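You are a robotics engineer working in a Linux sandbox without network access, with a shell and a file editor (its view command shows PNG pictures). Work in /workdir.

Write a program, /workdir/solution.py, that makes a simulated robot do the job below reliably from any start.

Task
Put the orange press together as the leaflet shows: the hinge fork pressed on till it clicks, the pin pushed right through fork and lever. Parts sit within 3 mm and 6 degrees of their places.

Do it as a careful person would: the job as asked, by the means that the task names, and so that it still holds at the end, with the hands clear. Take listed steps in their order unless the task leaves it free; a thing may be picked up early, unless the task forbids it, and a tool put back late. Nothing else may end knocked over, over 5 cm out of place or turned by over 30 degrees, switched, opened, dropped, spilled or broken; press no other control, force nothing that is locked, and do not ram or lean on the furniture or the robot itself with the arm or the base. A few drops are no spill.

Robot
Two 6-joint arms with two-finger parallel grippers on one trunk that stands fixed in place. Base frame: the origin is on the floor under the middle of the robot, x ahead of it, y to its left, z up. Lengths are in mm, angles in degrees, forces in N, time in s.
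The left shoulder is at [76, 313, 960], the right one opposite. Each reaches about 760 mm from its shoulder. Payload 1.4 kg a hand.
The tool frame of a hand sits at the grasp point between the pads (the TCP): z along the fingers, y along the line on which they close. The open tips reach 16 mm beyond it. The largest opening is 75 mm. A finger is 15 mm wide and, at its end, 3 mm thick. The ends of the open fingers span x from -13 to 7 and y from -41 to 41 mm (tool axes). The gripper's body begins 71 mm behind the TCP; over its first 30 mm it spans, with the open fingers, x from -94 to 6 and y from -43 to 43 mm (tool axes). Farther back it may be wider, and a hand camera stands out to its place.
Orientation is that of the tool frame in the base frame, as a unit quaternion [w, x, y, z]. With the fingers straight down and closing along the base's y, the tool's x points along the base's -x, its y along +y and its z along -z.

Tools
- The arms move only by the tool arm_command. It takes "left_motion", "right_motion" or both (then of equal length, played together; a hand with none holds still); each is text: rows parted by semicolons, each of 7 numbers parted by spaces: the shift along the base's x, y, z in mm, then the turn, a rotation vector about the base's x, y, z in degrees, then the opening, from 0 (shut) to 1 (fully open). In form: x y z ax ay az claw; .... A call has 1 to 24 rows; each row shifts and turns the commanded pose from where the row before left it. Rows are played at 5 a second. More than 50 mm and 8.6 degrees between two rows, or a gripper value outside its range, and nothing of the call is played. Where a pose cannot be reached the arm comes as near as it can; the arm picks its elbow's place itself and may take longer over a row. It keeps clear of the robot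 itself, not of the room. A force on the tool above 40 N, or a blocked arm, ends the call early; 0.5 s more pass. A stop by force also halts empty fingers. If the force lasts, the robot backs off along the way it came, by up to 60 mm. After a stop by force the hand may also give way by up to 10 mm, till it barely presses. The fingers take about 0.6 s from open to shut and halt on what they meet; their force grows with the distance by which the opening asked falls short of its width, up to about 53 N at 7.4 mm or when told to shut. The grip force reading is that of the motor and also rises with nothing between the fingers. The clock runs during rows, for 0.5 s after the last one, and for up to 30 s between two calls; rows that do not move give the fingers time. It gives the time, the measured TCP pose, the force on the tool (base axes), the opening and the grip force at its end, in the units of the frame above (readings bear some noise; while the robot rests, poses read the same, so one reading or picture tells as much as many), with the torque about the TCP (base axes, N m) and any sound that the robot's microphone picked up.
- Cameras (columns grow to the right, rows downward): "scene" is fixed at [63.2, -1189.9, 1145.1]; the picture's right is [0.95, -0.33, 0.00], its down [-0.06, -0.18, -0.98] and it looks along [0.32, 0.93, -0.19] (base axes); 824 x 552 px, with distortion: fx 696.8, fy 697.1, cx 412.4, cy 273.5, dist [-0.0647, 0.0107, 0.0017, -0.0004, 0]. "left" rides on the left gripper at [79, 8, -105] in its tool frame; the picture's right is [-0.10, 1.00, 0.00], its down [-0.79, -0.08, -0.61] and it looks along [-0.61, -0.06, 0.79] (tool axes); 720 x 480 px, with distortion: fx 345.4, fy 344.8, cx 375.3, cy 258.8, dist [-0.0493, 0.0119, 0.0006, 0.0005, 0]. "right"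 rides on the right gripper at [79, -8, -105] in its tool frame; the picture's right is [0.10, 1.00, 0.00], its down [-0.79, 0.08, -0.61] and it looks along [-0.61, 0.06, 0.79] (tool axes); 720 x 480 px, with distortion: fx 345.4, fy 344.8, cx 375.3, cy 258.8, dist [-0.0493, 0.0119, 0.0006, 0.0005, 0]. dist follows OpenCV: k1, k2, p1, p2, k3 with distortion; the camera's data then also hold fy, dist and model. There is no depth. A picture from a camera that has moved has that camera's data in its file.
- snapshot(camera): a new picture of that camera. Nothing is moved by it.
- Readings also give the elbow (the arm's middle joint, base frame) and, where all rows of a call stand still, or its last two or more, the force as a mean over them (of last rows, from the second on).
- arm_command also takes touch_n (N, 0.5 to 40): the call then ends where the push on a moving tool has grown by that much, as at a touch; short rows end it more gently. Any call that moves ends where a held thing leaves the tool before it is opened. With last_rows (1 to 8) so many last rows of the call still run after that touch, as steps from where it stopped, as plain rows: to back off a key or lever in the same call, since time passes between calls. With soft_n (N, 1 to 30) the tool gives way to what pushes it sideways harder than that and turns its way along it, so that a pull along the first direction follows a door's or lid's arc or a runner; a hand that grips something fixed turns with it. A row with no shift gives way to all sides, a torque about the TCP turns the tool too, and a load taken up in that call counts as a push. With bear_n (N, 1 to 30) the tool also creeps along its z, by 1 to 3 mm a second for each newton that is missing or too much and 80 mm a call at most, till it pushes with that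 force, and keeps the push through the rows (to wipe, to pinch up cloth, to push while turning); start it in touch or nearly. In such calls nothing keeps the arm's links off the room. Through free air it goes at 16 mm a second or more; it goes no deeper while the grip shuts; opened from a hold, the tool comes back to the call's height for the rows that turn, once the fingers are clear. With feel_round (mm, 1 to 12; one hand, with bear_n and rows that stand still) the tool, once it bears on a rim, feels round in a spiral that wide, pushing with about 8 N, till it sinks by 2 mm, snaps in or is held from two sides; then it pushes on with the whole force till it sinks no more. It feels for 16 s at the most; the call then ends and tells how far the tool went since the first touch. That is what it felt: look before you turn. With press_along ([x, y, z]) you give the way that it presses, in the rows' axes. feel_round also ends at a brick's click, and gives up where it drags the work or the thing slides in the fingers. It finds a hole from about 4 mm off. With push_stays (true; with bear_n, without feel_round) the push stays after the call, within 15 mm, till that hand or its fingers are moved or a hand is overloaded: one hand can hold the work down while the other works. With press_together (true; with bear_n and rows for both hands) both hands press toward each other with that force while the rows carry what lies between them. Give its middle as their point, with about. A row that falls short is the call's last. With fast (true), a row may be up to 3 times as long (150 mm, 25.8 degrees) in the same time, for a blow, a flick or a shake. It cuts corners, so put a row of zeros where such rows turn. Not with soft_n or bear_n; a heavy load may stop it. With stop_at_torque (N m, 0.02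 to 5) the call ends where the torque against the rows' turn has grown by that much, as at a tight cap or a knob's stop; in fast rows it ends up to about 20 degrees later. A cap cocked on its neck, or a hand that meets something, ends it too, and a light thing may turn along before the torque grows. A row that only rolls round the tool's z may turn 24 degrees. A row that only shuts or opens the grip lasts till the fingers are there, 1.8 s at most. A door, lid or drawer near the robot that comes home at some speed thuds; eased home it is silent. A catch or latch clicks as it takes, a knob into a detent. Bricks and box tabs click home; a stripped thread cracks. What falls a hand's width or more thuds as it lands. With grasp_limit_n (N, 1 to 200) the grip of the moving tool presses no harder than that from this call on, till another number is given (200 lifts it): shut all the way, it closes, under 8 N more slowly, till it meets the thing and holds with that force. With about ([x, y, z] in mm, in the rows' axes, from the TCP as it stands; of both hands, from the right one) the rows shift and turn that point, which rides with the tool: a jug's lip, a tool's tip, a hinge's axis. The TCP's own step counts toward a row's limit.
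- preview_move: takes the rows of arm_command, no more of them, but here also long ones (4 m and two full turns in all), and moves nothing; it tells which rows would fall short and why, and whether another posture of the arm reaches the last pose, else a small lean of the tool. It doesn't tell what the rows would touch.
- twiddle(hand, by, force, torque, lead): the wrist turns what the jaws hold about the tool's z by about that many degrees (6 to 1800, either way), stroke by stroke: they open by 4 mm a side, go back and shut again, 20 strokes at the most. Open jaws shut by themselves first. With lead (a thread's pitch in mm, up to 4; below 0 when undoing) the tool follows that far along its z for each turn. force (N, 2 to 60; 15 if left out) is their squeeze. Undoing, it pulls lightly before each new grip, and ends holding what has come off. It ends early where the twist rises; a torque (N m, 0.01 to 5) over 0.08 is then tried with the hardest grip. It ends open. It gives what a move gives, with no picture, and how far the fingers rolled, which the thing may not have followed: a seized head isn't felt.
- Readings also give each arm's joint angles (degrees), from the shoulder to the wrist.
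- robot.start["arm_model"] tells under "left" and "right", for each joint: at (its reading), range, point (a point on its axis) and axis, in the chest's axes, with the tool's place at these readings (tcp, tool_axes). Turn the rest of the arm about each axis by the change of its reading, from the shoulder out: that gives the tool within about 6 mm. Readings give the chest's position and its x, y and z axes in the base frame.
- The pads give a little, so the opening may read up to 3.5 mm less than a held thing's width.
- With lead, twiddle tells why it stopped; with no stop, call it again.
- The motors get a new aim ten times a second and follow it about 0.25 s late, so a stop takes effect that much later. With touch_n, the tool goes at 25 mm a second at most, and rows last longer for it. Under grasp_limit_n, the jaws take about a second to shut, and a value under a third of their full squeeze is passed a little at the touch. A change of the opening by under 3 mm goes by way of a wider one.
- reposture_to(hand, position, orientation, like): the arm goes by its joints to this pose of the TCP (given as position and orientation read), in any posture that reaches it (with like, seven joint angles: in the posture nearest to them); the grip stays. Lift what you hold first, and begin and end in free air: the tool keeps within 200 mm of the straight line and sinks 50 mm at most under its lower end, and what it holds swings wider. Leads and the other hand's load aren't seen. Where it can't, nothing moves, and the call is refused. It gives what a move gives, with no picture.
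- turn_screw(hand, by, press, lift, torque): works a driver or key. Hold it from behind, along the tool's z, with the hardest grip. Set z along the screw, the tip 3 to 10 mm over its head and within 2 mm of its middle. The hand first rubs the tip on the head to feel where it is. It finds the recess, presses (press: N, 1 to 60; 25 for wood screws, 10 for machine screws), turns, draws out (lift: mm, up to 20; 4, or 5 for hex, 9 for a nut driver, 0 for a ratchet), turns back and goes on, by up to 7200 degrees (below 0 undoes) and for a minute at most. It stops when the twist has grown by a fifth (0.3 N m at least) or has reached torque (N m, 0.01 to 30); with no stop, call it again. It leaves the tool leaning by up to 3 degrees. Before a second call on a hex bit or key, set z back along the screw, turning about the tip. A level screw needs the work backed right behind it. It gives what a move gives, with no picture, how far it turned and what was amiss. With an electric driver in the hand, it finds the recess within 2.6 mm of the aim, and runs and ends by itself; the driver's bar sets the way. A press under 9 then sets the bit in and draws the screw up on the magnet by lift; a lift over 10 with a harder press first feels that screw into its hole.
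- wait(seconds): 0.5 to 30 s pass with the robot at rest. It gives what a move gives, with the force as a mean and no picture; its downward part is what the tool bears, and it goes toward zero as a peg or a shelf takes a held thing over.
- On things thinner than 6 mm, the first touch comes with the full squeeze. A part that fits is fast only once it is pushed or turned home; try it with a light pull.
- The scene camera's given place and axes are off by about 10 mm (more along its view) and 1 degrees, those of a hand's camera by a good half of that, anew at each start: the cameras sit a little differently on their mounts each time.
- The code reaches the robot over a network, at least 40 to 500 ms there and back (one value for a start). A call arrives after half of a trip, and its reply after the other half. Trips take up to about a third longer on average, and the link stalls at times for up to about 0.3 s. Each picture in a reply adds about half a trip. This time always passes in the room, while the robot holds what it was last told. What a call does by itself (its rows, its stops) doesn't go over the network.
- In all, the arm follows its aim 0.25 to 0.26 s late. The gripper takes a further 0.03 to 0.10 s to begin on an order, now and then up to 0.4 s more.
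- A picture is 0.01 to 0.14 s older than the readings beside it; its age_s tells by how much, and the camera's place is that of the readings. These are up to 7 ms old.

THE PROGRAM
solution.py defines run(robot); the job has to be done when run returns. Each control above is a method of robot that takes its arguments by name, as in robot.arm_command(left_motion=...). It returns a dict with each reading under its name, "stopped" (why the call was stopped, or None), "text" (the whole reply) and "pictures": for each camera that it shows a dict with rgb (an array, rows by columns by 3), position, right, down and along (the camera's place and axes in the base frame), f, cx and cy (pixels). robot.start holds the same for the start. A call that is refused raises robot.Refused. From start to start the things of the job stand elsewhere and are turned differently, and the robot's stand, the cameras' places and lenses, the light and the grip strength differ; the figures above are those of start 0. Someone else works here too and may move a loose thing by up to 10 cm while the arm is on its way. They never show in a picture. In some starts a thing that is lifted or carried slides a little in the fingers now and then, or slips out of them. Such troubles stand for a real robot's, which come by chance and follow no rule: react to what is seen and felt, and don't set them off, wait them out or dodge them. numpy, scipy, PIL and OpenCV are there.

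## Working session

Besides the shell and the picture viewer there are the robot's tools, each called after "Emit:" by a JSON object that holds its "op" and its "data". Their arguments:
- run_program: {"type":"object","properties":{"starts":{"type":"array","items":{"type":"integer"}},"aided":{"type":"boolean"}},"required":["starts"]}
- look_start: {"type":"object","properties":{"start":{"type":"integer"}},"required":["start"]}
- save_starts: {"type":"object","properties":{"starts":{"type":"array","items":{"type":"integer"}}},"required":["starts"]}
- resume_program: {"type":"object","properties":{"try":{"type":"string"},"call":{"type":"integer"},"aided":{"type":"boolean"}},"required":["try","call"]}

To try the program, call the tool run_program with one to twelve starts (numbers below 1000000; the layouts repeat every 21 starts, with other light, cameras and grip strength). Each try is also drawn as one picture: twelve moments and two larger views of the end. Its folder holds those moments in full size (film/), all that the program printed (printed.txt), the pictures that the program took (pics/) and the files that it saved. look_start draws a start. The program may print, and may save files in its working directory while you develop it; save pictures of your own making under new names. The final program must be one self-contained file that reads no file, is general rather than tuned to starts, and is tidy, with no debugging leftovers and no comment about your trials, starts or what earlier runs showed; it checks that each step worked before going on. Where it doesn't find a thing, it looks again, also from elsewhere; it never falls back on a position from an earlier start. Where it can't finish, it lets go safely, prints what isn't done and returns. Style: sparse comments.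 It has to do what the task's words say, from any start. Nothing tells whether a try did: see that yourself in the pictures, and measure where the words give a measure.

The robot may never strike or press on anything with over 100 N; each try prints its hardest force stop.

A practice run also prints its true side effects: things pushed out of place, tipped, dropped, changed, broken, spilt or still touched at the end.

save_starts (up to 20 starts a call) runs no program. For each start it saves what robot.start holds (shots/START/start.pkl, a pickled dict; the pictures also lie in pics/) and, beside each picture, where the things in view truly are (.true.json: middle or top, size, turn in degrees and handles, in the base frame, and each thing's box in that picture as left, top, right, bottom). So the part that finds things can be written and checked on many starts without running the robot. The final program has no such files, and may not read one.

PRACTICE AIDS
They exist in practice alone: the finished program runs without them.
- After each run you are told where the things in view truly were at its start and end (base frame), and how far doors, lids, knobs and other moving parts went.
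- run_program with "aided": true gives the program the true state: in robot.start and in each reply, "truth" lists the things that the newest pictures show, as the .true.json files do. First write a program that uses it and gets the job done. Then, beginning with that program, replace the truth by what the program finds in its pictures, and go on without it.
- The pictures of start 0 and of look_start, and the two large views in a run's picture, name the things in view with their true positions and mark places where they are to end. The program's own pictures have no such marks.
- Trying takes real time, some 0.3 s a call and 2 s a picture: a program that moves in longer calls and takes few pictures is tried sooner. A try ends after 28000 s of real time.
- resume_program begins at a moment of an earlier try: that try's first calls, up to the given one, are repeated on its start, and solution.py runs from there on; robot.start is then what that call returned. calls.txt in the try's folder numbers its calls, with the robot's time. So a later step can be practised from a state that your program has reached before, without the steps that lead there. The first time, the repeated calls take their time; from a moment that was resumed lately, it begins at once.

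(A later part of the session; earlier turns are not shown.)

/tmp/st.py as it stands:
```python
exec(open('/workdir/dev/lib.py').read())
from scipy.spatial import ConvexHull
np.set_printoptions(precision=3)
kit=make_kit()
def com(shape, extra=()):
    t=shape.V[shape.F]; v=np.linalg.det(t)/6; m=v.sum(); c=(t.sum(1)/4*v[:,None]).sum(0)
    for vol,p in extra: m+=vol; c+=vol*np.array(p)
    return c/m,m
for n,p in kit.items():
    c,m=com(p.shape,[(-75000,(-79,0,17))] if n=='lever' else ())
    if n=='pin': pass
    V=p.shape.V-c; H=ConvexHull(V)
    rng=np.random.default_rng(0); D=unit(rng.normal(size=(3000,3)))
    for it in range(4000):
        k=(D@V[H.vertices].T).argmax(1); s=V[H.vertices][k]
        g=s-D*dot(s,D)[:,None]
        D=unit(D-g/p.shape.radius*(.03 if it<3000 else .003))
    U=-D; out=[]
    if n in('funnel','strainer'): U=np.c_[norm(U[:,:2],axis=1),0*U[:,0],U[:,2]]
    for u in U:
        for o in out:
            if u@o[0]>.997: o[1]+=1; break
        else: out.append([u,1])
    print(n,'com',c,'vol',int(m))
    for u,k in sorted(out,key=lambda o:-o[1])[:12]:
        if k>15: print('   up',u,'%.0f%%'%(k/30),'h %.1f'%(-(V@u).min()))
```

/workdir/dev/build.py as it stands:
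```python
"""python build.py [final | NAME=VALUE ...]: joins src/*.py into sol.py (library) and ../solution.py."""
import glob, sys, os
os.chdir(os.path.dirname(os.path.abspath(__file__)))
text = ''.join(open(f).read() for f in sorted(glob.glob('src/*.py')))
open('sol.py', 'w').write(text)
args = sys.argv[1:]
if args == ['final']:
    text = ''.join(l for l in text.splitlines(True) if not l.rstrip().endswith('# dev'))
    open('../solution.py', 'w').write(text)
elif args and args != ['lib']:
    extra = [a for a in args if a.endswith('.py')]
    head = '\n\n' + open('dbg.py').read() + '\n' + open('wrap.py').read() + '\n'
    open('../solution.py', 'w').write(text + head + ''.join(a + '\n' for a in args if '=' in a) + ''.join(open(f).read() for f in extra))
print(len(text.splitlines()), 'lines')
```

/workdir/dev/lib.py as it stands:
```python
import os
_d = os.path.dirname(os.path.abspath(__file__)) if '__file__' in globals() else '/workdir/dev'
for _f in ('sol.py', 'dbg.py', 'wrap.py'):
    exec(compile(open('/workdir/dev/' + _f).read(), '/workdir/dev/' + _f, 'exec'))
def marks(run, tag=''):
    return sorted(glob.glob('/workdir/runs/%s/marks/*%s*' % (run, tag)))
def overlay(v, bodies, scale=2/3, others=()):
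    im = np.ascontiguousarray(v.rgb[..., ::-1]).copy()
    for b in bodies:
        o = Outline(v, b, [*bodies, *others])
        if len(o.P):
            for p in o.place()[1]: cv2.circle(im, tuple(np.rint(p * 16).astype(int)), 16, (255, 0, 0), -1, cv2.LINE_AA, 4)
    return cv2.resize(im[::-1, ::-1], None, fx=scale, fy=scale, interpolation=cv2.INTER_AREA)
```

```bash
cd /workdir/dev; cat src/j_job.py
```

```text
# ---------------------------------------------------------------- the job

HOVER = 10.


class Unsure(Exception):
    pass


class Job(Bench):
    def __init__(self, robot):
        super().__init__(robot)
        self.pushed = set()

    def post_observer(self, name, leg):
        """Puts the free hand's camera where it sees the joint across the holding hand's line of sight."""
        arm, part, axis, goal = leg.arm, self.kit[name], self.axis(name), self.goal(name)
        eye, focus = self.other(arm), apply(goal, part.mouth) - axis * part.travel
        blind = focus - (arm.tool @ arm.mount)[:3, 3]
        tight = part.tight @ goal[:3, :3].T
        blind = unit(blind @ tight.T @ tight)
        q, cameras = viewpoints(eye, focus - 15 * Z, 170, 330, 2500, self.rng.integers(1 << 30))
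        ray = focus - cameras[:, :3, 3]
        score = 2 * norm(cross(unit(ray), blind), axis=1) - 2 * np.abs(unit(ray)[:, 2] + .4)
        score -= norm(ray, axis=1) / 250 + .1 * norm(q - eye.q, axis=1)
        seat = goal @ inv(arm.hold)
        way = [nudge(arm.tool, gap(arm.tool, seat) * t) for t in np.linspace(0, 1, 5)] + [backed(seat, leg.way_out, 55)]
        swept = [arm.skin(k) for k in arm.joints(np.array(way))]
        space = Space(eye, np.vstack([self.obstacles(), *swept]), floor=TABLE + 40)
        hand = [Body(arm.fingers, arm.tool)]
        picks = [k for k in np.argsort(-score)[:150] if space.clearance(q[k:k + 1], eye.width)[0] > 20][:20]
        for k in sorted(picks, key=lambda k: -score[k] - 2 * clarity(eye.imagine(cameras[k]), focus, 40, hand, False))[:4]:
            if self.move(eye, q[k]):
                return [arm, eye]
        return [arm]

    def measure(self, name, arms, far=False):
        """Fits a part and the press in fresh views; the first arm may hold the part. Returns the part's support."""
        body, built, arm = self.parts[name], self.built(), arms[0]
        views = [a.look() for a in arms]
        poses, hand = [v.T for v in views], Body(arm.fingers, arm.tool)
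        others = self.bodies() + [hand]
        for view in views if far else ():
            self.align(view)
        hand.T = views[0].T @ inv(arm.mount)
        if arm.load is body:
            body.T = hand.T @ arm.hold
        ties = [Tie(v, 2, .5, T=T) for v, T in zip(views, poses)] + [Tie(b, .6, .6) for b in built[1:]]
        ties += [self.in_hand(views[0], .6) if arm.load is body else steady(body, .5)]
        outlines, _ = fit([(v, b) for v in views for b in built + [body]], ties, others, (8, 5, 3, 2, 2))
        for view in views:
            if support([o for o in outlines if o.view is view]) > .4:
                view.arm.trust(view)
        if arm.load is body:
            arm.hold = inv(arm.tool) @ body.T
        log('measure', ' '.join('%.2f/%d' % (o.support(), len(o.P)) for o in outlines), *[gap(T, v.T)[:3] for v, T in zip(views, poses)]); shot('measure', outlines, body)  # dev
        return support([o for o in outlines if o.body is body])

    def track(self, name, arms, far=False):
        """The offset of the held part from its seat, as seen now."""
        if self.measure(name, arms, far) < .6:
            self.feel(arms[0])
            if self.measure(name, arms, True) < .35:
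                raise Unsure
        return self.offset(name)

    def short(self, name, arm, distance):
        """The tool pose that holds a part so far short of its seat."""
        return shifted(self.goal(name), -self.axis(name) * distance) @ inv(arm.hold)

    def poise(self, name, arms, aim):
        """Holds the mouth of a part just short of the seat's, off to the side by aim. Returns how far it has to go."""
        arm, part, R = arms[0], self.kit[name], self.goal(name)[:3, :3]
        weights = (.75 * part.tight.T @ part.tight + .25 * np.eye(3)) @ R.T
        for _ in range(3):
            T = shifted(self.short(name, arm, part.travel + 3), R @ aim)
            arm.settle(T, .55, 14, R @ part.way, apply(arm.hold, part.mouth), weights)
            along, aside, _ = self.track(name, arms)
            log('poised %.1f' % arm.miss, '%.1f' % (along - part.travel), aside, '%.1f' % _)  # dev
            if norm(weights @ R @ (aside + aim)) < .8:
                break
        return along - part.travel

    def push(self, name, arm, T, force, rub=0.):
        """Leans on the work from the tool pose T with a force in the press's axes.
        With rub, the part goes round once and wobbles, so that a chamfer may catch or a jam come loose."""
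        part, goal = self.kit[name], self.goal(name)
        R, entrance = goal[:3, :3], goal @ shift(part.mouth - part.way * part.travel)
        loop = rub * circle(1, 12)[np.arange(14 if rub else 1) % 12]
        sides = loop[:, :len(part.tight)] @ part.tight
        turns = np.radians(.6 * cross(part.way, sides) + np.outer(.8 * rub * np.sin(np.arange(len(loop))), part.way))
        poses = [entrance @ pose(rotv(turn), side) @ inv(entrance) @ T for side, turn in zip(sides, turns)]
        return arm.press(np.array(poses), apply(arm.hold, part.mouth), (force + .6 * sides) @ R.T)

    def enter(self, name, leg, arms):
        """Starts the held part on its way into the seat, trying round the place where it seems to be."""
        arm, part = arms[0], self.kit[name]
        for attempt, sidestep in enumerate((0, 1.1, -1.1, 0, -2.2, 2.2, 0, 1.1, -1.1)):
            if attempt in (3, 6):
                arms[:] = self.post_observer(name, leg)
            # The soft arm skids on what it misses, so it aims where the skid leads across the opening.
            mouth, q = apply(arm.hold, part.mouth), arm.q
            yielded = apply(arm.tools(q + arm.give(q, mouth, self.axis(name)))[0], mouth) - apply(arm.tool, mouth)
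            yielded = yielded @ self.goal(name)[:3, :3]
            skid = part.tight.T @ part.tight @ yielded / (yielded @ part.way)
            across = cross(part.way, unit(skid)) if len(part.tight) > 1 else part.tight[0]
            aim = unit(skid) * min(1.6 * norm(skid), 1.3) + sidestep * across - 1.5 * part.stop
            log('skid', skid, aim)  # dev
            if self.feel_in(name, arms, aim):
                return
        raise Unsure

    def feel_in(self, name, arms, aim):
        arm, part, axis = arms[0], self.kit[name], self.axis(name)
        ahead, poised = self.poise(name, arms, aim), arm.tool
        arm.steer(shifted(arm.aimed, axis * (ahead + 5)), 2)
        log('touch', '%.1f' % (self.offset(name)[0] - part.travel), self.offset(name)[1], arm.force)  # dev
        for rub in (0, .8, 1.5, 2.2, 3):
            self.push(name, arm, shifted(poised, axis * (gap(poised, arm.tool)[:3] @ axis + 1)), 2.2 * part.way, rub)
            along, aside, _ = self.offset(name)
            log('rub', rub, '%.1f' % (along - part.travel), aside, arm.force)  # dev
            if along < part.travel - 5 or norm(part.tight @ aside) > 5:
                break
        along = self.track(name, arms)[0]
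        log('entered', rub, '%.1f' % (along - part.travel), self.offset(name)[1], '%.1f' % self.offset(name)[2], arm.force)  # dev
        return along < part.travel - 4

    def slide_in(self, name, arm):
        """Moves an entered part on for as long as it goes freely, keeping it off its side stop."""
        part, before, along = self.kit[name], np.inf, self.offset(name)[0]
        while 3 < along < before - 4:
            T = self.short(name, arm, max(along - part.stride, -1))
            self.push(name, arm, shifted(T, self.goal(name)[:3, :3] @ part.stop * -1.5), 0 * Z)
            before, along = along, self.offset(name)[0]
            log('slid %.1f' % along, self.offset(name)[1], arm.force)  # dev
        return along

    def push_home(self, name, leg, arms):
        """Pushes a part on, harder and with a rub where it sticks, until it is in its seat; the fork has to click."""
        arm, part, along, before = arms[0], self.kit[name], self.offset(name)[0], np.inf
        for k, share_of_force in enumerate((.2, .35, .5, .65, .8, 1, 1)):
            before = self.slide_in(name, arm) if along < before - 1.5 else along
            force = share_of_force * (part.push if before < 3 else norm(part.push) * part.way)
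            rub = min(1 + k / 2, 3) * (before > 3 or k > 1)
            if self.push(name, arm, self.short(name, arm, max(before - 2, -1)), force, rub) == 'out of reach':
                arms[:] = self.post_observer(name, leg)
            along, aside, _ = self.track(name, arms, True)
            log('home', k, rub, '%.1f' % along, aside, '%.1f' % _, arm.force, arm.heard)  # dev
            if before < 3 and along < 1.4 and aside @ part.stop < .8 and (name != 'fork' or 'snap' in arm.heard):
                break
        if along < (1.5 if name == 'fork' else 3):
            self.pushed.add(name)
        elif along > max(part.travel - 14, 5):
            if name == 'pin':
                self.pushed.discard('lever')
                self.seated.remove('lever')
            raise Unsure

    def swing(self):
        """How far the middle of the lever is off the press's centre line."""
        lever = self.parts['lever']
        return apply(inv(self.base.T) @ lever.T, lever.shape.middle)[1]

    def straighten(self, arms):
        """Turns the held lever, within the play of the hinge, until it lies along the press."""
        arm, middle = arms[0], arms[0].load.shape.middle
        for _ in range(3):
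            log('swing %.1f' % self.swing(), self.offset('lever'))  # dev
            if abs(self.swing()) < 1:
                return
            T = arm.load.T @ pose(rotv(-self.swing() / middle[0] * Z)) @ inv(arm.hold)
            arm.settle(T, .5, 4, point=apply(arm.hold, middle), weights=self.base.T[:3, 1:2].T)
            self.track('lever', arms)

    def fit_on(self, name, leg):
        arm, part, body = leg.arm, self.kit[name], self.parts[name]
        engaged, hover = self.engaged(name), part.travel + HOVER
        arm.hold, arm.heard = arm.hold @ part.twin(body.T if engaged else leg.target, self.goal(name)), ''
        body.T = arm.tool @ arm.hold
        if not engaged and not self.carry(arm, self.short(name, arm, hover) @ arm.hold):
            return False
        arms = self.post_observer(name, leg)
        mark('hover_' + name, (self, leg, arms))  # dev
        try:
            self.track(name, arms, True)
            if not engaged:
                self.enter(name, leg, arms)
            self.push_home(name, leg, arms)
            if name == 'lever' and name in self.pushed:
                self.straighten(arms)
        except Unsure:
            log('UNSURE')  # dev
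            if name != 'lever' or 'pin' not in self.seated:
                arm.steer(shifted(arm.tool, -self.axis(name) * max(hover + 15 - self.offset(name)[0], 10)))
                return False
        self.let_go(arm, leg.grasp.width + 14, leg.way_out)
        body.rest = None
        if self.measure(name, arms, True) < .4 or not self.in_seat(name):
            self.failures.append((arm, name, leg.grasp.entry))
            self.lose(name)
        return True

    def in_seat(self, name, slack=1.):
        along, aside, tilt = self.offset(name)
        log('seat?', name, '%.1f' % along, aside, '%.1f' % tilt)  # dev
        home = name in self.pushed or name not in ('fork', 'lever')
        swing = abs(self.swing()) if name == 'lever' else 0
        if name == 'lever': log('swing? %.1f' % self.swing())  # dev
        return home and max(along / 2.2, -along / 4, norm(aside) / 2.5, tilt / 4.5, swing / 2) < slack

    def advance(self, name):
        """One carry of a part toward its seat."""
        part, body, goal, engaged = self.kit[name], self.parts[name], self.goal(name), self.engaged(name)
        goals = [goal @ inv(part.twin(body.T, goal))] if engaged else [goal @ S for S in part.alike]
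        planner = Planner(self.arms, part, body.T, goals, self.axis(name), self.obstacles(body), self.bodies(body),
                          lambda arm: self.handicap(name, arm))
        leg = planner.first_leg(iter(()) if engaged else self.spots(name))
        if leg is None:
            if apply(body.T, body.shape.V)[:, 2].min() < TABLE + 22 and not engaged:
                self.rake(name)
            return self.balk(name, 'cannot be reached')
        log('leg', name, leg.arm.side, 'hops', leg.hops, 'cost %.1f' % leg.cost, 'grasp', leg.grasp.T[:3, 3], leg.grasp.T[:3, 1], leg.grasp.T[:3, 2], leg.way_in, leg.way_out, leg.onward and ('HANDOVER', leg.target[:3, 3], leg.onward.grasp.T[:3, 3], leg.onward.final))  # dev
        arm = leg.arm
        self.park(self.other(arm))
        if not self.take(name, leg):
            return
        if not engaged:
            arm.steer(backed(arm.aimed, leg.way_in, 45), 8)
        held = engaged or self.feel(arm)
        while held and leg.onward is not None:
            held = self.hand_over(name, leg)
            leg = leg.onward if held else leg
        if not (held and (self.fit_on if leg.final else self.set_down)(name, leg)):
            self.put_back(name, leg)

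    def inspect(self):
        """Looks the press over from both sides, and strikes off the parts that are not in their seats."""
        middle, built = apply(self.base.T, (-50, 0, 110)), self.built()
        views = [self.look_at(arm, middle, 100, 230, 330, ignore=built, steep=.4) for arm in self.arms]
        views = [view for view in views if view is not None]
        for view in views:
            self.align(view)
        ties = [Tie(v, 2, .5) for v in views] + [Tie(b, 2, 2) for b in built[1:]]
        outlines, _ = fit([(v, b) for v in views for b in built], ties, self.bodies(), (8, 5, 3, 2, 2))
        shot('inspect', outlines)  # dev
        for name in self.seated[:]:
            own = [o for o in outlines if o.body is self.parts[name]]
            log('inspect', name, '%.2f' % support(own), sum(len(o.P) for o in own))  # dev
            unseen = sum(len(o.P) for o in own) > 40 and support(own) < .3
            if CARRIERS.get(name) in self.missing() and not unseen:
                self.seated.remove(name)
            elif unseen or not self.in_seat(name, 1.2):
                self.seated.remove(name)
                self.lose(name)

    def work(self):
        if self.base is None:
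            self.survey()
        rounds = dict.fromkeys(self.kit, 0)
        while self.missing():
            name = self.missing()[0]
            mark('plan_' + name, self)  # dev
            rounds[name] += 1
            if rounds[name] > 24:
                raise Stuck(f'the {name} could not be fitted')
            while name not in self.parts:
                self.seek(name)
            if self.in_seat(name):
                self.seated.append(name)
                if name in ('fork', 'lever', 'pin'):
                    self.inspect()
                continue
            try:
                self.advance(name)
            except Dropped:
                log('DROPPED', name, apply(self.parts[name].T, self.parts[name].shape.middle))  # dev
                self.lose(name)

    def leave(self):
        """Lets go of what is still held, on the press if it is well in and else on the table, and takes the hands away."""
        for arm in self.arms:
            for name in [name for name, body in self.parts.items() if body is arm.load]:
                with suppress(Dropped, arm.robot.Refused):
                    self.let_go(arm, arm.width + 14, 0) if self.engaged(name) else self.put_away(name, arm)
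        for arm in self.arms:
            with suppress(Dropped, arm.robot.Refused):
                self.park(arm)


def run(robot):
    job = Job(robot)
    try:
        job.work()
    except Exception as trouble:
        print(f"Not done: {', '.join(job.missing())} ({trouble}).")
    job.leave()
```

```bash
cd /workdir/dev; cat src/e_arm.py; cat res.py; cat tj.py
```

```text
# ---------------------------------------------------------------- arms

class Dropped(Exception):
    pass


class Arm:
    """One arm. 'Read' poses and joints are the motors'; all others are corrected by what the camera has seen."""

    # Joint offsets, sag of four joints per metre of lever, shoulder shift, tool nudge.
    PRIOR = np.r_[np.zeros(6), np.radians([0, 0, 8, 0]), np.zeros(9)]
    SPREAD = np.r_[np.radians([1.2, 1.2, 1.2, 2.5, 2.5, 2.5, 1.5, 1.5, 5, 4]), [1.] * 3, [.8] * 3, np.radians([.3] * 3)]
    SOFTNESS = np.radians([.7, .7, .9, 5.5, 5.7, 8]) / 1000

    def __init__(self, robot, side):
        self.robot, self.side, self.sign = robot, side, 1 if side == 'left' else -1
        start = robot.start
        model = start['arm_model'][side]
        live = [k for k, axis in enumerate(model['axis']) if any(axis)]
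        chest = pose(rigid(np.transpose(start['chest axes'])), start['chest position'])
        self.home, self.range = np.radians(model['at'])[live], np.radians(model['range'])[live]
        self.point, self.axis = apply(chest, model['point'])[live], unit(np.array(model['axis'])[live] @ chest[:3, :3].T)
        self.flange = chest @ pose(rigid(np.transpose(model['tool_axes'])), model['tcp'])
        self.wrist = self.point[4] + self.axis[4] * (self.axis[4] @ (self.point[5] - self.point[4]))
        self.errors, self.bias, self.sightings = self.PRIOR.copy(), np.eye(4), []
        self.load, self.hold, self.pinch, self.weight = None, None, 0., 0.
        self.parked, self.heard, self.lag = False, '', np.zeros(6)
        self.note(start)
        self.command, self.opening = self.read.copy(), 75.
        picture = start['pictures'][side]
        self.mount = self.drawn_mount = inv(self.read) @ camera_pose(picture)
        fingers = picture['rgb'][-50:].reshape(-1, 3).astype(float)
        white = np.median(fingers[fingers.sum(1) < np.percentile(fingers.sum(1), 70)], 0)
        self.white = (white + 1) / (white[0] + 1)

    def chain(self, q):
        """Tool poses, joint points and joint axes for rows of joint angles."""
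        q = np.atleast_2d(q)
        R, t, points, axes = np.tile(np.eye(3), (len(q), 1, 1)), np.zeros((len(q), 3)), [], []
        for p, a, angle in zip(self.point, self.axis, (q - self.home).T):
            points.append(R @ p + t)
            axes.append(R @ a)
            K, angle = skew(a), angle[:, None, None]
            R = R @ (np.eye(3) + np.sin(angle) * K + (1 - np.cos(angle)) * (K @ K))
            t = points[-1] - R @ p
        T = np.tile(np.eye(4), (len(q), 1, 1))
        T[:, :3, :3], T[:, :3, 3] = R, t
        return T @ self.flange, np.stack(points, 1), np.stack(axes, 1)

    def solve(self, T):
        """Joint angles, elbow up, for tool poses; the elbow is stretched where they are too far."""
        T = np.reshape(T, (-1, 4, 4))
        P, A, n = self.point, self.axis, self.axis[1]
        x0, z0 = self.flange[:3, 0], self.flange[:3, 2]
        wrist = T[:, :3, :3] @ apply(inv(self.flange), self.wrist) + T[:, :3, 3]
        swing = angle_about(A[0], self.wrist - P[0], wrist - P[0])
        wrist, x, z = [turned(v, A[0], -swing) for v in (wrist - P[0], T[:, :3, 0], T[:, :3, 2])]
        pitch = angle_about(n, z0, z)
        span = wrist + P[0] - turned(self.wrist - P[3], n, pitch) - P[1]
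        upper, fore = P[2] - P[1], P[3] - P[2]
        bend = (dot(span, span) - upper @ upper - fore @ fore) / (2 * norm(upper) * norm(fore))
        elbow = np.arccos(np.clip(bend, -1, 1)) - angle_about(n, upper, fore)
        shoulder = angle_about(n, upper + turned(fore, n, elbow), span)
        x, z = turned(x, n, -pitch), turned(z, n, -pitch)
        yaw = angle_about(A[4], z0, z)
        roll = angle_about(A[5], x0, turned(x, A[4], -yaw))
        q = self.home + np.c_[swing, shoulder, elbow, pitch - shoulder - elbow, yaw, roll]
        middle = self.range.mean(1)
        return (q - middle + np.pi) % (2 * np.pi) - np.pi + middle

    def slack(self, q):
        """Degrees left to the nearest joint limit or to a stretched elbow."""
        low, high = np.degrees(q - self.range[:, 0]), np.degrees(self.range[:, 1] - q)
        return np.minimum(low - [0, 0, 24, 0, 12, 0], high - [0, 0, 12, 0, 12, 0]).min(-1)

    def offsets(self, q, errors):
        T, points, axes = self.chain(q)
        hand = T[:, :3, :3] @ [-44, 0, -120] + T[:, :3, 3]
        lever = dot(axes, cross(hand[:, None] - points, -Z)) / 1000
        return errors[:6] + lever * np.r_[0, errors[6:10], 0]

    def tools(self, q, errors=None):
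        """Where the tool is at these read joint angles."""
        e = self.errors if errors is None else errors
        return shift(e[10:13]) @ self.chain(q + self.offsets(q, e))[0] @ nudge(np.eye(4), e[13:]) @ self.bias

    def joints(self, T):
        """The read joint angles that bring the tool to these poses."""
        e = self.errors
        q = self.solve(shift(-e[10:13]) @ T @ inv(nudge(np.eye(4), e[13:]) @ self.bias))
        return q - self.offsets(q - e[:6], e)

    @property
    def q(self):
        return self.solve(self.read)[0]

    @property
    def tool(self):
        return self.tools(self.q)[0]

    def give(self, q, point, force):
        """How far the joints yield to a force on a point of the tool."""
        T, points, axes = self.chain(q)
        lever = (T[:, :3, :3] @ point + T[:, :3, 3])[:, None] - points
        return (self.SOFTNESS * dot(axes, cross(lever, np.reshape(force, (-1, 1, 3))))).reshape(np.shape(q))

    def droop(self, q):
        return 0 * q if self.load is None else self.give(q, apply(self.hold, self.load.shape.middle), -self.weight * Z)

    @property
    def asked(self):
        q = self.solve(self.command)[0]
        return q + self.droop(q)

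    @property
    def aimed(self):
        return self.tools(self.asked)[0]

    def note(self, reply):
        quaternion = np.roll(reply[self.side + '_orientation'], -1)
        self.read = pose(Rotation.from_quat(quaternion).as_matrix(), reply[self.side + '_position'])
        self.width, self.force = reply[self.side + '_gripper_width'], np.array(reply[self.side + '_wrist_force'])
        self.reply = reply
        if self.load is not None:
            self.load.T = self.tool @ self.hold

    def commands(self, Q):
        low, high = self.range.T
        return self.chain(np.clip(Q - self.droop(Q), low + np.radians([.3, .3, 17, .3, .3, .3]), high - np.radians(.3)))[0]

    def play(self, Q, rest=1, **options):
        """Asks for these read joint angles, a row each. Returns why the arm stopped early, if it did."""
        poses = [self.command]
        for T in self.commands(Q) if len(Q) else []:
            last, d = poses[-1], gap(poses[-1], T)
            n = int(max(norm(d[:3]) / 48, np.degrees(norm(d[3:])) / 8.4)) + 1
            poses += [nudge(last, d * (k + 1) / n) for k in range(n)]
        poses += poses[-1:] * rest
        rows = [gap(A, B) * np.r_[1, 1, 1, np.degrees([1, 1, 1])] for A, B in zip(poses, poses[1:])]
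        for k in range(0, len(rows), 24):
            text = ';'.join(' '.join('%.3f' % v for v in (*row, self.opening / 75)) for row in rows[k:k + 24])
            self.note(self.robot.arm_command(**{self.side + '_motion': text}, **options))
            stopped = self.reply['stopped'] or 'out of reach' in self.reply['text'] and 'out of reach'
            self.command, self.heard = poses[min(k + 24, len(rows))], self.heard + str(self.reply.get('heard', ''))
            if self.load is not None and (self.width < .3 * self.pinch or 'left the tool' in str(stopped)):
                self.load = None
                self.anchor()
                raise Dropped
            if stopped:
                log('stopped', self.side, stopped, self.reply['text'].partition('out of reach')[2][:130])  # dev
                self.anchor()
                return stopped

    def anchor(self):
        """Sets the command anew to where the arm is, since a stop leaves it unknown."""
        self.command, T = self.read.copy(), self.commands(self.q[None])[0]
        with suppress(self.robot.Refused):
            self.note(self.robot.reposture_to(
                hand=self.side, position=T[:3, 3].tolist(), like=list(self.reply[self.side + '_joint angles']),
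                orientation=np.roll(Rotation.from_matrix(T[:3, :3]).as_quat(), 1).tolist()))
            self.command = T
        log('anchor', self.command is T, apart(self.read, T))  # dev

    def steer(self, T, step=12., rest=1, **options):
        """Commands a straight line to the tool pose T, or as far along it as the arm reaches."""
        start = self.aimed
        n = int(max(apart(start, T)[0] / step, apart(start, T)[1] / 4)) + 1
        Q = self.joints(np.array([nudge(start, gap(start, T) * (k + 1) / n) for k in range(n)]))
        Q = Q[np.minimum.accumulate(self.slack(Q)) > min(-4, self.slack(self.asked) - 1)]
        return self.play(Q, max(rest, not len(Q)), **options)

    def settle(self, T, within=1., tries=3, way=None, point=np.zeros(3), weights=np.eye(3)):
        """Brings a point of the tool to its place in T by the readings; False if it is blocked. With a way, each try
        ends in a run-up along it, so that the joints' friction does not bend a move that goes on that way."""
        self.miss = np.inf  # dev
        goal = self.joints(T)[0]
        back = np.zeros((1, 6)) if way is None else np.outer([1, 1, .5, 0], self.joints(shifted(T, -12 * way))[0] - goal)
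        if self.slack(goal) < -4:
            return False
        if apart(self.aimed, T)[0] > 7 or apart(self.tool, T)[0] > 5:
            self.steer(T) if way is None else self.play(goal + back)
        for k in range(tries):
            error, ahead = goal - self.q, apply(T, point) - apply(self.tool, point)
            miss = norm(weights @ ahead) + .2 * apart(self.tool, T)[1]
            self.miss = miss  # dev
            if miss < within * (1 + .06 * k) or np.abs(error).max() > .1:
                break
            self.play(self.asked + error * max(.9 - .15 * k, .35) + back)
            if way is None and self.force @ unit(ahead) < -9:
                log('blocked', ahead, self.force)  # dev
                self.steer(self.tool)
                return False
        self.lag = np.clip(self.asked - self.q, -.04, .04)
        return True

    def press(self, poses, point, forces, step=5.):
        """Goes through tool poses, commanding each so far beyond that a point of the tool presses with its force."""
        Q = self.joints(poses)
        Q += self.lag + self.give(Q, point, forces)
        n = int(apart(self.aimed, self.tools(Q[:1])[0])[0] / step) + 1
        return self.play(np.r_[np.linspace(self.asked, Q[0], n + 1)[1:-1], Q])

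    def grip(self, opening, rows=2, **options):
        self.opening = float(np.clip(opening, 0, 75))
        return self.play([], rows, **options)

    def look(self):
        picture = self.robot.snapshot(camera=self.side)['pictures'][self.side]
        self.read = camera_pose(picture) @ inv(self.drawn_mount)
        view = View(picture, self.tool @ self.mount, self.white, Body(self.fingers, inv(self.mount)))
        view.arm, view.q, self.view = self, self.q, view
        if self.load is not None:
            self.load.T = self.tool @ self.hold
        return view

    def imagine(self, T, width=None):
        """The view that the camera would have from the pose T."""
        return View(self.view.picture, T, hand=Body(hand_shape(self.side, round(width or self.width)), inv(self.mount)))

    @property
    def fingers(self):
        return hand_shape(self.side, round(self.width))

    def trust(self, view):
        """Corrects the arm, near this posture, by the camera pose that a fit gave the view."""
        self.bias = self.bias @ inv(self.tools(view.q)[0]) @ view.T @ inv(self.mount)

    def find_mount(self, views):
        """Places the camera on the hand by the outlines of the fingers."""
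        hands = [Body(v.hand.shape, np.eye(4), rims_only=True) for v in views]
        for v in views:
            v.T, v.hand = self.drawn_mount, None
        d = np.arange(-16.5, 17, 1.5)
        shifts = np.stack(np.meshgrid(d, d, d), -1).reshape(-1, 3)
        outlines = [Outline(v, hand, step=8) for v, hand in zip(views, hands)]
        score = sum(o.rate(o.view.project(o.P - shifts[:, None])) for o in outlines)
        for v in views:
            v.T = shift(shifts[score.argmax()]) @ v.T
        ties = [Tie(views[0], 6, .5, T=self.drawn_mount)] + [Tie(v, .02, .01, views[0]) for v in views[1:]]
        fit(list(zip(views, hands)), ties)
        self.mount = views[0].T
        for v, hand in zip(views, hands):
            v.T, v.hand = self.tools(v.q)[0] @ self.mount, Body(hand.shape, inv(self.mount))

    def spheres(self, q, width, load=np.zeros((0, 3))):
        """Centres and radii that fill the hand, its load and the forearm, for rows of joint angles."""
        T, (_, _, elbow, pitch, yaw, _) = self.tools(q), self.chain(q + self.errors[:6])[1].transpose(1, 0, 2)
        local, radii = hand_spheres(self.side, round(width))
        limb = [elbow + (pitch - elbow) * t for t in np.linspace(0, 1, 7)] + [(pitch + yaw) / 2, yaw]
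        hand = np.r_[load, local] @ T[:, :3, :3].transpose(0, 2, 1) + T[:, None, :3, 3]
        return np.concatenate([hand, np.stack(limb, 1)], 1), np.r_[np.zeros(len(load)), radii, [40] * 6, 46, 44, 52]

    def skin(self, q, width=None):
        """Points on a shell round the whole arm, which the other arm may touch but not enter."""
        centres, radii = self.spheres(q[None], width or self.width)
        _, shoulder, elbow = self.chain(q)[1][0, :3]
        centres, radii = np.r_[centres[0], np.linspace(shoulder, elbow, 7)], np.r_[radii, [45] * 7]
        ball = unit(np.random.default_rng(0).normal(size=(60, 3)))
        few = (radii > 0) | (np.arange(len(radii)) % 8 == 0)
        return np.r_[centres, (centres[few, None] + ball * (radii[few, None, None] + 12)).reshape(-1, 3)]


def camera_pose(picture):
    return pose(rigid(np.c_[picture['right'], picture['down'], picture['along']]), picture['position'])


def sighting(view, outlines, base):
    """What a fitted view says about its camera: joint angles, pose in the base's frame, and a weight matrix."""
    J = np.vstack([o.slopes()[1] * np.sqrt(o.weight)[:, None] for o in outlines])
    spread = inv(J.T @ J / 2 + 1e-4 * np.eye(6)) + np.diag(np.r_[[.7] * 3, np.radians([.2] * 3)] ** 2)
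    return view.q, inv(base.T) @ view.T, np.linalg.cholesky(inv(spread)).T


def calibrate(arms, base):
    """Finds the arms' errors and the place of the base from their sightings of it."""
    arms = [arm for arm in arms if arm.sightings]
    data = [[np.array(column) for column in zip(*arm.sightings)] for arm in arms]

    def unpack(x):
        return nudge(base.T, np.r_[x[:2], 0, 0, 0, x[2] / 100]), Arm.PRIOR + Arm.SPREAD * x[3:].reshape(len(arms), -1)

    def residuals(x):
        T, errors = unpack(x)
        out = [x[3:]]
        for arm, e, (q, seen, W) in zip(arms, errors, data):
            A, B = T @ seen, arm.tools(q, e) @ arm.mount
            miss = dot(W, np.c_[B[:, :3, 3] - A[:, :3, 3], logr(B[:, :3, :3] @ A[:, :3, :3].transpose(0, 2, 1))][:, None])
            out.append((miss / (1 + dot(miss, miss)[:, None] / 40) ** .25).ravel())
        return np.concatenate(out)

    for arm in arms:
        arm.bias = np.eye(4)
    x = np.concatenate([np.zeros(3)] + [(arm.errors - Arm.PRIOR) / Arm.SPREAD for arm in arms])
    base.T, errors = unpack(least_squares(residuals, x, max_nfev=10, ftol=1e-3).x)
    for arm, e in zip(arms, errors):
        arm.errors = e
"""python res.py RUN:TAG[:k] ... [x.py]: builds a dev solution that resumes at these marks."""
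import sys,glob,subprocess
M=[]
for a in sys.argv[1:]:
    if ':' in a:
        r,t,*k=a.split(':'); M.append(sorted(glob.glob('/workdir/runs/%s/marks/*%s*'%(r,t)))[int(k[0]) if k else 0]); print(r,M[-1].split('_c')[-1][:-4])
subprocess.run(['python','/workdir/dev/build.py','RESUME=%r'%M]+[a for a in sys.argv[1:] if a.endswith('.py')])
exec(open('/workdir/dev/lib.py').read())
run,lo,hi=sys.argv[1],int(sys.argv[2]),int(sys.argv[3])
f=[m for m in marks(run,'hover_lever') if int(m.split('_c')[-1][:-4])<=lo][-1]; c0=int(f.split('_c')[-1][:-4])
job,leg,arms=unmark(f); arm=arms[0]; part=job.kit['lever']
print(np.degrees(arm.range).T)
C=pickle.load(open('/workdir/runs/%s/calls.pkl'%run,'rb'))
cmd=arm.command.copy(); G=job.goal('lever'); eye=lambda T: apply(inv(G)@T@arm.hold,part.mouth)-part.mouth
for k in range(c0,hi):
    name,kw,r=C[k]
    if arm.side+'_motion' not in kw: continue
    for row in kw[arm.side+'_motion'].split(';'):
        v=np.array(row.split(),float); cmd=nudge(cmd,np.r_[v[:3],np.radians(v[3:6])])
    arm.note(r); arm.command=cmd
    if k>=lo: print(k+1,'q',np.degrees(arm.q),'ask-q',np.degrees(arm.asked-arm.q),'eye',eye(arm.tool),'aimed',eye(arm.aimed),'F',arm.force)
```

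```bash
cd /workdir/dev; cat src/c_kit.py; ls ../runs | tail -30
```

```text
# ---------------------------------------------------------------- the kit and the hand
# Every part's frame has the axes of the finished press: x from ring to column, z up.

ALONG_Y = pose(np.array([[1., 0, 0], [0, 0, -1], [0, 1, 0]]))
RING_X = -79.4
EYE_Z = 44
HOLE_Z = 41.2
FORK_Z = 127


def base_shape():
    plate = rounded(np.array([[-155., -65], [29.9, -49.9], [29.9, 49.9], [-155, 65]]), (29.6, 20, 20, 29.6))
    column = [level(square(side), z) for side, z in ((17.9, 15), (17.9, 142.9), (14.7, 145))]
    return Shape(prism(plate, 3.2, 15, ORANGE, 2.2), loft(column, STEEL, .3))


@lru_cache(maxsize=None)
def leaflet_shape():
    return Shape(moved(prism(rect(-210, 210, 0, 2), 0, 306, GREY), pose(rot(X, -30))))


def sleeve_shape():
    return Shape(prism(rounded(square(26.6), [3.1] * 4, 4), 0, 74, BLACK, .3, rounded(square(18.9), [.2] * 4, 4)))


def ring_shape():
    return Shape(prism(square(29.4), 0, 34.5, ORANGE, .7, square(18.1)),
                 prism(circle(47.5, 48, RING_X), .6, 10.4, ORANGE, .1, circle(39.6, 48, RING_X)),
                 prism(rect(RING_X + 41.5, -14, -10.8, 10.8), .6, 10.4, ORANGE))


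def funnel_shape():
    profile = [(17.4, 0), (38.7, 22.2), (38.7, 34.3), (46.8, 34.3), (46.8, 62.1), (44.2, 62.1), (44.2, 37.3), (36.4, 37.3),
               (36.4, 22.5), (6.2, 5), (6.2, 0)]
    return Shape(lathe(profile, STEEL, 48, hollow=True))


def strainer_shape():
    cone = [(19.5, 19.1), (19.4, 28), (16.3, 37), (9.2, 45.5), (.5, 50.5)]
    pan = [(1, 16), (39.6, 16), (39.6, 0), (43, 0), (43, 19.1), (1, 19.1)]
    return Shape(lathe(pan, STEEL, 48, bevel=.3), lathe(cone, STEEL, 20))


def fork_shape():
    a = np.radians(np.arange(0, 181, 15))
    cheek = np.r_[np.c_[14.9 * np.cos(a), HOLE_Z + 14.9 * np.sin(a)], [[-14.9, 24], [0, 24], [14.9, 24]]]
    hole = np.roll(circle(4.2, 16, 0, HOLE_Z), 2, 0)
    return Shape(prism(square(29.3), 0, 24.9, ORANGE, 1), prism(rect(16.8, 20.8, -14.9, 14.9), 12.6, 44.2, ORANGE, 1),
                 *[moved(prism(cheek, y, y + 6.25, ORANGE, .3, hole), ALONG_Y) for y in (8.75, -15)])


BAR = shift(0, 0, EYE_Z) @ pose(rot(Y, 2.6))


def lever_shape():
    dome = [(35.6, 0), (34.8, 13), (29.9, 26), (24.6, 36.2), (13.7, 46.2), (13.7, 48)]
    lengthwise = BAR @ pose(rot(Y, 90))
    return Shape(moved(prism(circle(16.5, 24, 0, EYE_Z), -7.9, 7.9, ORANGE, .3, circle(4.3, 24, 0, EYE_Z)), ALONG_Y),
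                 moved(loft([level(rect(-14.4, 1.4, -8, 8), x) for x in np.linspace(-129, -8, 5)], ORANGE, .3), lengthwise),
                 moved(prism(circle(11.7, 24, -5.9), -196.8, -127.7, BLACK, 2.4), lengthwise),
                 lathe(dome, ORANGE, 32, -79.1))


def pin_shape():
    lay = pose(rot(X, -90))
    return Shape(moved(prism(circle(10.4, 6), -22, 0, GOLD, .3), lay),
                 moved(lathe([(3.85, 0), (3.85, 34.8), (2.9, 35.8)], STEEL, 20), lay))


def blade(z, outer):
    z, outer = [16, -10.7, -25] + z, [3, 7.6, 13.5] + outer
    back, inner = [-5.5, -28.5, -42.4, -75, -92], [0, .6, 2, 3.2, 6.4]
    return loft([level(rect(b, 7.1, i, o), h) for h, b, i, o in zip(z, back, inner, outer)], BLACK, .5)


@lru_cache(maxsize=None)
def hand_shape(side, width):
    """The fingers at an opening, in the tool frame. The two hands mirror each other."""
    mirror, out = np.diag([1., -1, 1, 1]), shift(0, width / 2, 0)
    pieces = [moved(blade([-49, -63.3], [23.5, 23.6]), out), moved(blade([-53.2, -61.4], [25.3, 25.2]), mirror @ out),
              moved(prism(rect(-35, 6.2, -35.1, 24.3), -69.3, -62.3, BLACK, .5), out),
              prism(rect(-94, 3, -43, 43), -100, -72, OTHER), prism(rect(-40, -10, -43, 43), -72, -66, OTHER),
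              lathe([(30, -190), (30, -100)], OTHER, 10, -44)]
    return Shape(*[moved(p, mirror) if side == 'right' else p for p in pieces])


@lru_cache(maxsize=None)
def hand_spheres(side, width):
    skin = hand_shape(side, width).cloud(7)
    skin = skin[skin[:, 2] > -70]
    skin = skin[(skin[:, 2] > -15) | (np.arange(len(skin)) % 3 == 0)]
    y = 8 if side == 'left' else -8
    balls = [(x, y, -87, 21) for x in (-78, -44, -10) for y in (-28, 0, 28)]
    balls += [(-44, 0, z, 40) for z in (-112, -135, -160)] + [(x, y, -112, 12) for x in (10, 30, 50)] + [(85, y, -112, 26)]
    balls = np.array(balls, float)
    return np.r_[skin, balls[:, :3]], np.r_[np.zeros(len(skin)), balls[:, 3]]


class Grasp:
    """The tool frame T in a part's frame. Only a firm grasp may put the part in its seat.
    Where the hand takes it from another pose, entry, the closing fingers turn the part into line."""

    def __init__(self, T, width, spare, cost, firm, entry=None):
        self.T, self.width, self.open, self.cost, self.firm = T, width, min(width + spare, 75), cost, firm
        self.entry = T if entry is None else entry


def pinches(point, closing, width, past, most=180, step=10, toward=-Z, floor=None, spare=24, cost=0., firm=True):
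    """Grasps that close on a point, at leans of up to most. The tips go past it by so much, or down to a floor."""
    grasps = []
    for lean in np.radians(np.arange(-most, min(most + 1, 180), step)):
        approach = turned(toward, closing, lean)
        if floor is not None:
            past = (point[2] - floor - 6.3 * abs(np.sin(lean))) / np.cos(lean)
        for c in (closing, -closing):
            R = np.c_[cross(c, approach), c, approach]
            grasps.append(Grasp(pose(R, point - R @ [1, 0, 16 - past]), width, spare, cost, firm))
    return grasps


def copies(grasps, poses):
    return [Grasp(T @ g.T, g.width, g.open - g.width, g.cost, g.firm, T @ g.entry) for T in poses for g in grasps]


def askew(grasps, point, degrees):
    """The same grasps, taken with the hand turned either way about the upright through a point."""
    return [Grasp(g.T, g.width, g.open - g.width, g.cost, g.firm, pose(rot(Z, a), point) @ shift(-point) @ g.T)
            for g in grasps for a in (-degrees, degrees)]


def spins(axis, step, span=360):
    return [pose(rot(axis, a)) for a in range(0, span, step)]


def resting(shape, up):
    """The pose of a shape on a plane at height 0, with its direction up pointing up."""
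    up = unit(np.array(up, float))
    R = rotv(unit(cross(up, Z) + 1e-6 * X) * np.arccos(up[2]))
    return pose(R, (0, 0, -(shape.V @ up).min()))


class Part:
    """A part comes to its seat along way, over the length travel, mouth first. It looks the same in the poses alike.
    blob is the colour, size and place of the patch by which it is spotted; ups are the ways it lies if it falls.
    It is a close fit in the directions tight, is free to turn about spin, and is pushed home with push at most.
    It goes in by steps no longer than stride."""

    def __init__(self, shape, weight, seat, travel, blob, grasps, ups, alike=(np.eye(4),), mouth=(0, 0, 0),
                 way=-Z, tight=(X, Y), spin=0 * X, push=-10 * Z, stride=22):
        self.shape, self.weight, self.seat, self.travel = shape, weight, shift(seat), travel
        self.way, self.tight, self.spin, self.push, self.stride = way, np.array(tight), spin, push, stride
        self.stop = unit(push - way * (push @ way))
        self.colour, self.size, self.anchor = blob[0], blob[1], np.array(blob[2], float)
        self.holds, self.alike, self.round, self.mouth = grasps, alike, len(alike) > 12, np.array(mouth, float)
        self.rests = [resting(shape, up) for up in [Z, *ups]]

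    @cached_property
    def grasps(self):
        tree = cKDTree(self.shape.cloud(3))
        spheres = [hand_spheres('left', round(g.open)) for g in self.holds]
        return [g for g, (centres, radii) in zip(self.holds, spheres)
                if (tree.query(apply(g.entry, centres - 4 * Z), distance_upper_bound=45)[0] - radii).min() > 2.5]

    def turns(self, rest):
        """How many headings look the same when it lies as rest."""
        return sum((rest @ S)[2, :3] @ rest[2, :3] > .999 for S in self.alike)

    def twin(self, T, like):
        """The change of the part's frame that brings the pose T nearest to like and leaves its looks."""
        M = inv(T) @ like
        if self.round:
            return pose(rot(Z, heading(M)))
        return min(self.alike, key=lambda S: apart(S, M)[1])


BASE = Part(base_shape(), 0, (0, 0, 0), 0, (ORANGE, 130, (-62, 0, 15)), [], [])
BASE.rests = [np.eye(4)]


def make_kit():
    at = lambda *p: np.array(p, float)
    ends = [np.eye(4), pose(rot(X, 180), 74 * Z)]
    tube = pinches(at(0, 0, 64), Y, 26.5, 9, 120, cost=.4) + pinches(at(0, 0, 52), Y, 26.5, 9, 80)
    collar = pinches(at(0, 0, 18), Y, 30, 11) + pinches(at(0, 0, 26), X, 30, 9, 60, spare=20, cost=.5)
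    band = (pinches(at(-43.5, 0, 5.3), X, 8, 2.5, step=30, cost=2, firm=False)
            + pinches(at(-43.5, 0, 5.5), Z, 9.6, 8, 60, 30, X, cost=3, firm=False))
    far = [g for g in pinches(at(-43.5, 0, 5.3), X, 8, 0, 50, 5, floor=.5, cost=2.5, firm=False) if g.T[2, 2] > -.8]
    round_ring = [pose(rot(Z, a), RING_X * X) for a in range(-120, 121, 15)]
    band, far = copies(band, round_ring[::2]), copies(far, round_ring)
    rim = pinches(at(45.4, 0, 54), X, 3, 10, 70, spare=22)
    neck = pinches(at(0, 22.5, 28), X, 70.5, 5, 0, toward=Z, cost=4, firm=False)
    cone = pinches(at(0, 0, 27), X, 38, 0, 50, floor=20, spare=18)
    edge = pinches(at(33, 0, 9.5), Z, 19, 6, 60, 30, -X, spare=20, cost=2, firm=False)
    wall = pinches(at(41.3, 0, 5), X, 3.4, 8, 60, 20, Z, spare=22, cost=2, firm=False)
    cheeks = (pinches(at(0, 0, 29), Y, 30, 12) + pinches(at(0, 0, 15), Y, 30, 10, cost=.8)
              + pinches(at(3, 0, 21), X, 35.5, 10, cost=.8))
    bar = [g for x in (-60, -85, -110) for g in pinches(at(x, 0, 6.5), Y, 16, 8, 60, cost=abs(x + 85) / 50)]
    handle = copies(pinches(at(-142, 0, 0), Y, 23, 9, 45, 15, cost=2), spins(X, 15))
    head = pinches(at(0, -13.5, 0), X, 20.5, 0, 50, floor=-8.5)
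    shaft = pinches(at(0, 16, 0), X, 7.7, 0, 50, floor=-8.5, cost=3, firm=False)
    shaft += askew(pinches(at(0, 21, 0), X, 7.7, 0, 40, floor=-8.5, spare=34, cost=4, firm=False), at(0, 21, 0), 40)
    flats = pinches(at(0, -11, 0), Z, 18, 8, 180, 20, X, cost=2)
    return {
        'sleeve': Part(sleeve_shape(), 0.3, (0, 0, 16), 129, (BLACK, 30, (0, 0, 40)),
                       copies(copies(tube, spins(Z, 90, 180)), ends), [X], [S @ E for E in ends for S in spins(Z, 90)]),
        'ring': Part(ring_shape(), 0.8, (0, 0, 89.7), 55.3, (ORANGE, 32, (0, 0, 20)), collar + band + far,
                     [(.21, 0, -.98), (-.36, .93, 0), (-.36, -.93, 0)]),
        'funnel': Part(funnel_shape(), 0.9, (RING_X, 0, 66.1), 35, (GREY, 85, (0, 0, 50)),
                       copies(rim + neck, spins(Z, 20)), [(.72, 0, .69), X, -Z], spins(Z, 20), mouth=(0, 0, 22)),
        'strainer': Part(strainer_shape(), 0.6, (RING_X, 0, 103.2), 25, (GREY, 85, (0, 0, 20)),
                         copies(cone, spins(Z, 20, 180)) + copies(edge + wall, spins(Z, 20)), [(.59, 0, -.81), X],
                         spins(Z, 20)),
        'fork': Part(fork_shape(), 0.4, (0, 0, FORK_Z), 145 - FORK_Z, (ORANGE, 34, (0, 0, 25)), cheeks,
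                     [Y, -Y, X, -X, (-.58, 0, -.81), (-.9, 0, .43)], push=-20 * Z),
        'lever': Part(lever_shape(), 2, (0, 0, FORK_Z + HOLE_Z - EYE_Z), 31.4, (ORANGE, 65, (-79, 0, 25)),
                      copies(bar, [BAR]) + copies(handle, [BAR @ shift(0, 0, 5.9)]),
                      [(-.02, .85, -.53), (-.02, -.85, -.53), (-.06, 0, -1), (.48, 0, .87)], mouth=(0, 0, EYE_Z - 12),
                      tight=[Y], push=6 * X - 2 * Z),
        'pin': Part(pin_shape(), 0.2, (0, -15, FORK_Z + HOLE_Z), 36, (GOLD, 22, (0, -11, 0)),
                    copies(head + shaft, spins(Y, 60)) + copies(flats, spins(Y, 60, 180)), [Y], spins(Y, 60), (0, 36, 0),
                    way=Y, tight=(X, Z), spin=Y, push=7 * Y, stride=9),
    }
028_start63
028_start64
028_start65
028_start66
028_start68
029_start69
029_start70
029_start71
029_start72
029_start73
029_start74
029_start75
029_start76
029_start78
029_start79
030_start74
030_start75
030_start80
030_start81
030_start82
030_start83
030_start84
030_start85
030_start86
030_start87
030_start89
030_start90
031_start74
032_start80
033_start90
```

```bash
cd /workdir/dev; python build.py lib; grep -n -E "poised|skid|touch|rub|entered|UNSURE|leg lever|home|MARK|mark" ../runs/030_start75/printed.txt | sed -n '/leg lever/,$p' | cut -c1-200 | head -90; ls ../runs/030_start75/marks
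```

```text
2273 lines
000_survey_c45.pkl
001_plan_sleeve_c45.pkl
002_hover_sleeve_c58.pkl
003_plan_sleeve_c98.pkl
004_plan_ring_c98.pkl
005_plan_ring_c123.pkl
006_hover_ring_c136.pkl
007_plan_ring_c164.pkl
008_plan_funnel_c164.pkl
009_hover_funnel_c185.pkl
010_plan_funnel_c212.pkl
011_plan_strainer_c212.pkl
012_hover_strainer_c229.pkl
013_plan_strainer_c254.pkl
014_plan_fork_c254.pkl
015_plan_fork_c267.pkl
016_seek_fork_c269.pkl
017_plan_fork_c295.pkl
018_hover_fork_c309.pkl
019_plan_fork_c328.pkl
020_plan_lever_c332.pkl
021_plan_lever_c336.pkl
022_hover_lever_c356.pkl
023_plan_lever_c543.pkl
024_plan_pin_c547.pkl
025_hover_pin_c564.pkl
026_plan_pin_c594.pkl
027_end_c598.pkl
```

```bash
cd /workdir/dev; python st.py 030 | cut -c1-220; python st.py 028 | cut -c1-220; cat st.py
```

```text
030_start74 [379 661s sle L1p3e1h2 | rin L1p3e1h1 | fun L1p2e1h1 | str L1p1e1h1 | for L2p3e1h1 | lev L2p1e1h1 | pin L1p1e1h1
030_start75 [598 981s sle L1p1e1h5 | rin L2p1e1h2 | fun L1p1e1h2 | str L1p1e1h1 | for L3D1p1e1h1 | lev L2p12e4h1 | pin L1p3e1h1
030_start80 [534 1101s sle L1p2e1h1 | rin L1p1e1h1 | fun L1p3e1h1 | str L1p2e1h1 | for L2p8e3h3 | lev L1p1e1h1 | pin L1p1e1h1
030_start81 [403 747s sle L1p1e1h2 | rin L1p1e1h2 | fun L1p2e1h1 | str L1p1e1h1 | for L1p1e1h1 | lev L1p3e1h1 | pin L2p2e1h2
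030_start82 [462 896s sle L1p2e1h2 | rin L1p1e1h1 | fun L2p3e1h2 | str L1p3e1h1 | for L3p1e1h2 | lev L2p1e1h2 | pin L2p1e1h1
030_start83 [525 991s sle L1p1e1h2 | rin L3D1p2e1h2 | fun L1p3e1h1 | str L1p3e1h1 | for L1p1e1h1 | lev L1p9e3h1 | pin L2p2e1h1
030_start84 [454 786s sle L1p1e1h2 | rin L1p1e1h2 | fun L1p2e1h1 | str L1p1e1h1 | for L1p2e1h1 | lev L1p6e2h1 | pin L1p2e1h1
030_start85 [388 599s sle L1p3e1h1 | rin L1p3e1h1 | fun L1p3e1h1 | str L1p1e1h2 | for L1p1e1h1 | lev L2p1e1h3 | pin L1p2e1h1
030_start86 [459 715s sle L1p3e1h1 | rin L2p3e1h2 | fun L1p3e1h1 | str L1p1e1h1 | for L2p3e1h1 | lev L2p1e1h1 | pin L1p2e1h1
030_start87 [404 651s sle L1p2e1h2 | rin L1p2e1h1 | fun L1p2e1h1 | str L1p1e1h1 | for L1p1e1h1 | lev L2D1p3e1h1 | pin L2p2e1h1
030_start89 [456 818s sle L1p2e1h2 | rin L2p1e1h2 | fun L1p3e1h1 | str L1p1e1h1 | for L1p2e1h1 | lev L1p1e1h1 | pin L1p9e4h1
030_start90 [416 778s sle L1p1e1h1 | rin L1p2e1h2 | fun L1p1e1h1 | str L1p2e1h1 | for L1p2e1h1 | lev L1p1e1h2 | pin L2p2e1h1
028_start203 [357 720s sle L1p2e1h1 | rin L1p2e1h1 | fun L1p1e1h1 | str L1p2e1h1 | for L1p1e1h1 | lev L1p3e1h1 | pin L2p3e1h1
028_start59 [367 618s sle L1p2e1h2 | rin L1p1e1h1 | fun L1p3e1h1 | str L1p1e1h3 | for L2p2e1h1 | lev L1p1e1h2 | pin L1p2e1h1
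028_start60 [382 621s sle L1p2e1h3 | rin L1p2e1h1 | fun L1p2e1h1 | str L1p1e1h2 | for L1p2e1h1 | lev L1p1e1h1 | pin L2p2e1h1
028_start61 [455 682s sle L1p2e1h2 | rin L1p1e1h2 | fun L1p2e1h1 | str L1p2e1h1 | for L2p1e1h1 | lev L2p3e1h1 | pin L2p1e1h1
028_start62 [486 757s sle L1p2e1h2 | rin L2p2e1h2 | fun L2p1e1h1 | str L1p1e1h1 | for L1p2e1h2 | lev L1p2e1h7 | pin L2p3e1h1
028_start63 [518 813s sle L1p3e1h3 | rin L1p3e1h2 | fun L1p1e1h1 | str L1p3e1h1 | for L1p3e1h2 | lev L1p6e2h2 | pin L1p6e3h1
028_start64 [401 600s sle L1p1e1h2 | rin L1p1e1h1 | fun L2p3e1h1 | str L1p3e1h1 | for L1p3e1h1 | lev L2p1e1h1 | pin L2D1p1e1h1
028_start65 [338 620s sle L1p1e1h2 | rin L2p1e1h2 | fun L1p1e1h1 | str L1p1e1h1 | for L1p1e1h2 | lev L1p1e1h1 | pin L1p2e1h1
028_start66 [374 644s sle L1p1e1h1 | rin L1p2e1h1 | fun L1p1e1h1 | str L1p2e1h1 | for L1p2e1h1 | lev L1p1e1h2 | pin L2p1e1h1
028_start68 [463 734s sle L1p1e1h3 | rin L2p3e1h2 | fun L1p3e1h1 | str L1p2e1h1 | for L1p1e1h1 | lev L1p1e1h1 | pin L1p6e2h1
import sys,glob,re,collections
for d in sorted(sum([glob.glob('/workdir/runs/%s*'%p) for p in sys.argv[1:]],[])):
    try: L=open(d+'/log.txt').read().split('\n')
    except OSError: continue
    c=collections.defaultdict(collections.Counter); name=None
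    for l in L:
        w=l.split()
        if len(w)<3: continue
        if w[2]=='leg': name=w[3]; c[name]['L']+=1
        for k,t in (('poised','p'),('entered','e'),('home','h'),('UNSURE','U'),('DROPPED','D'),('PRESS','M'),('put','B'),('stopped','S')):
            if w[2]==k: c[name][t]+=1
    print(d.split('/')[-1],L[-2].split(']')[0],' | '.join('%s %s'%(n and n[:3],''.join('%s%d'%kv for kv in v.items())) for n,v in c.items()))
```

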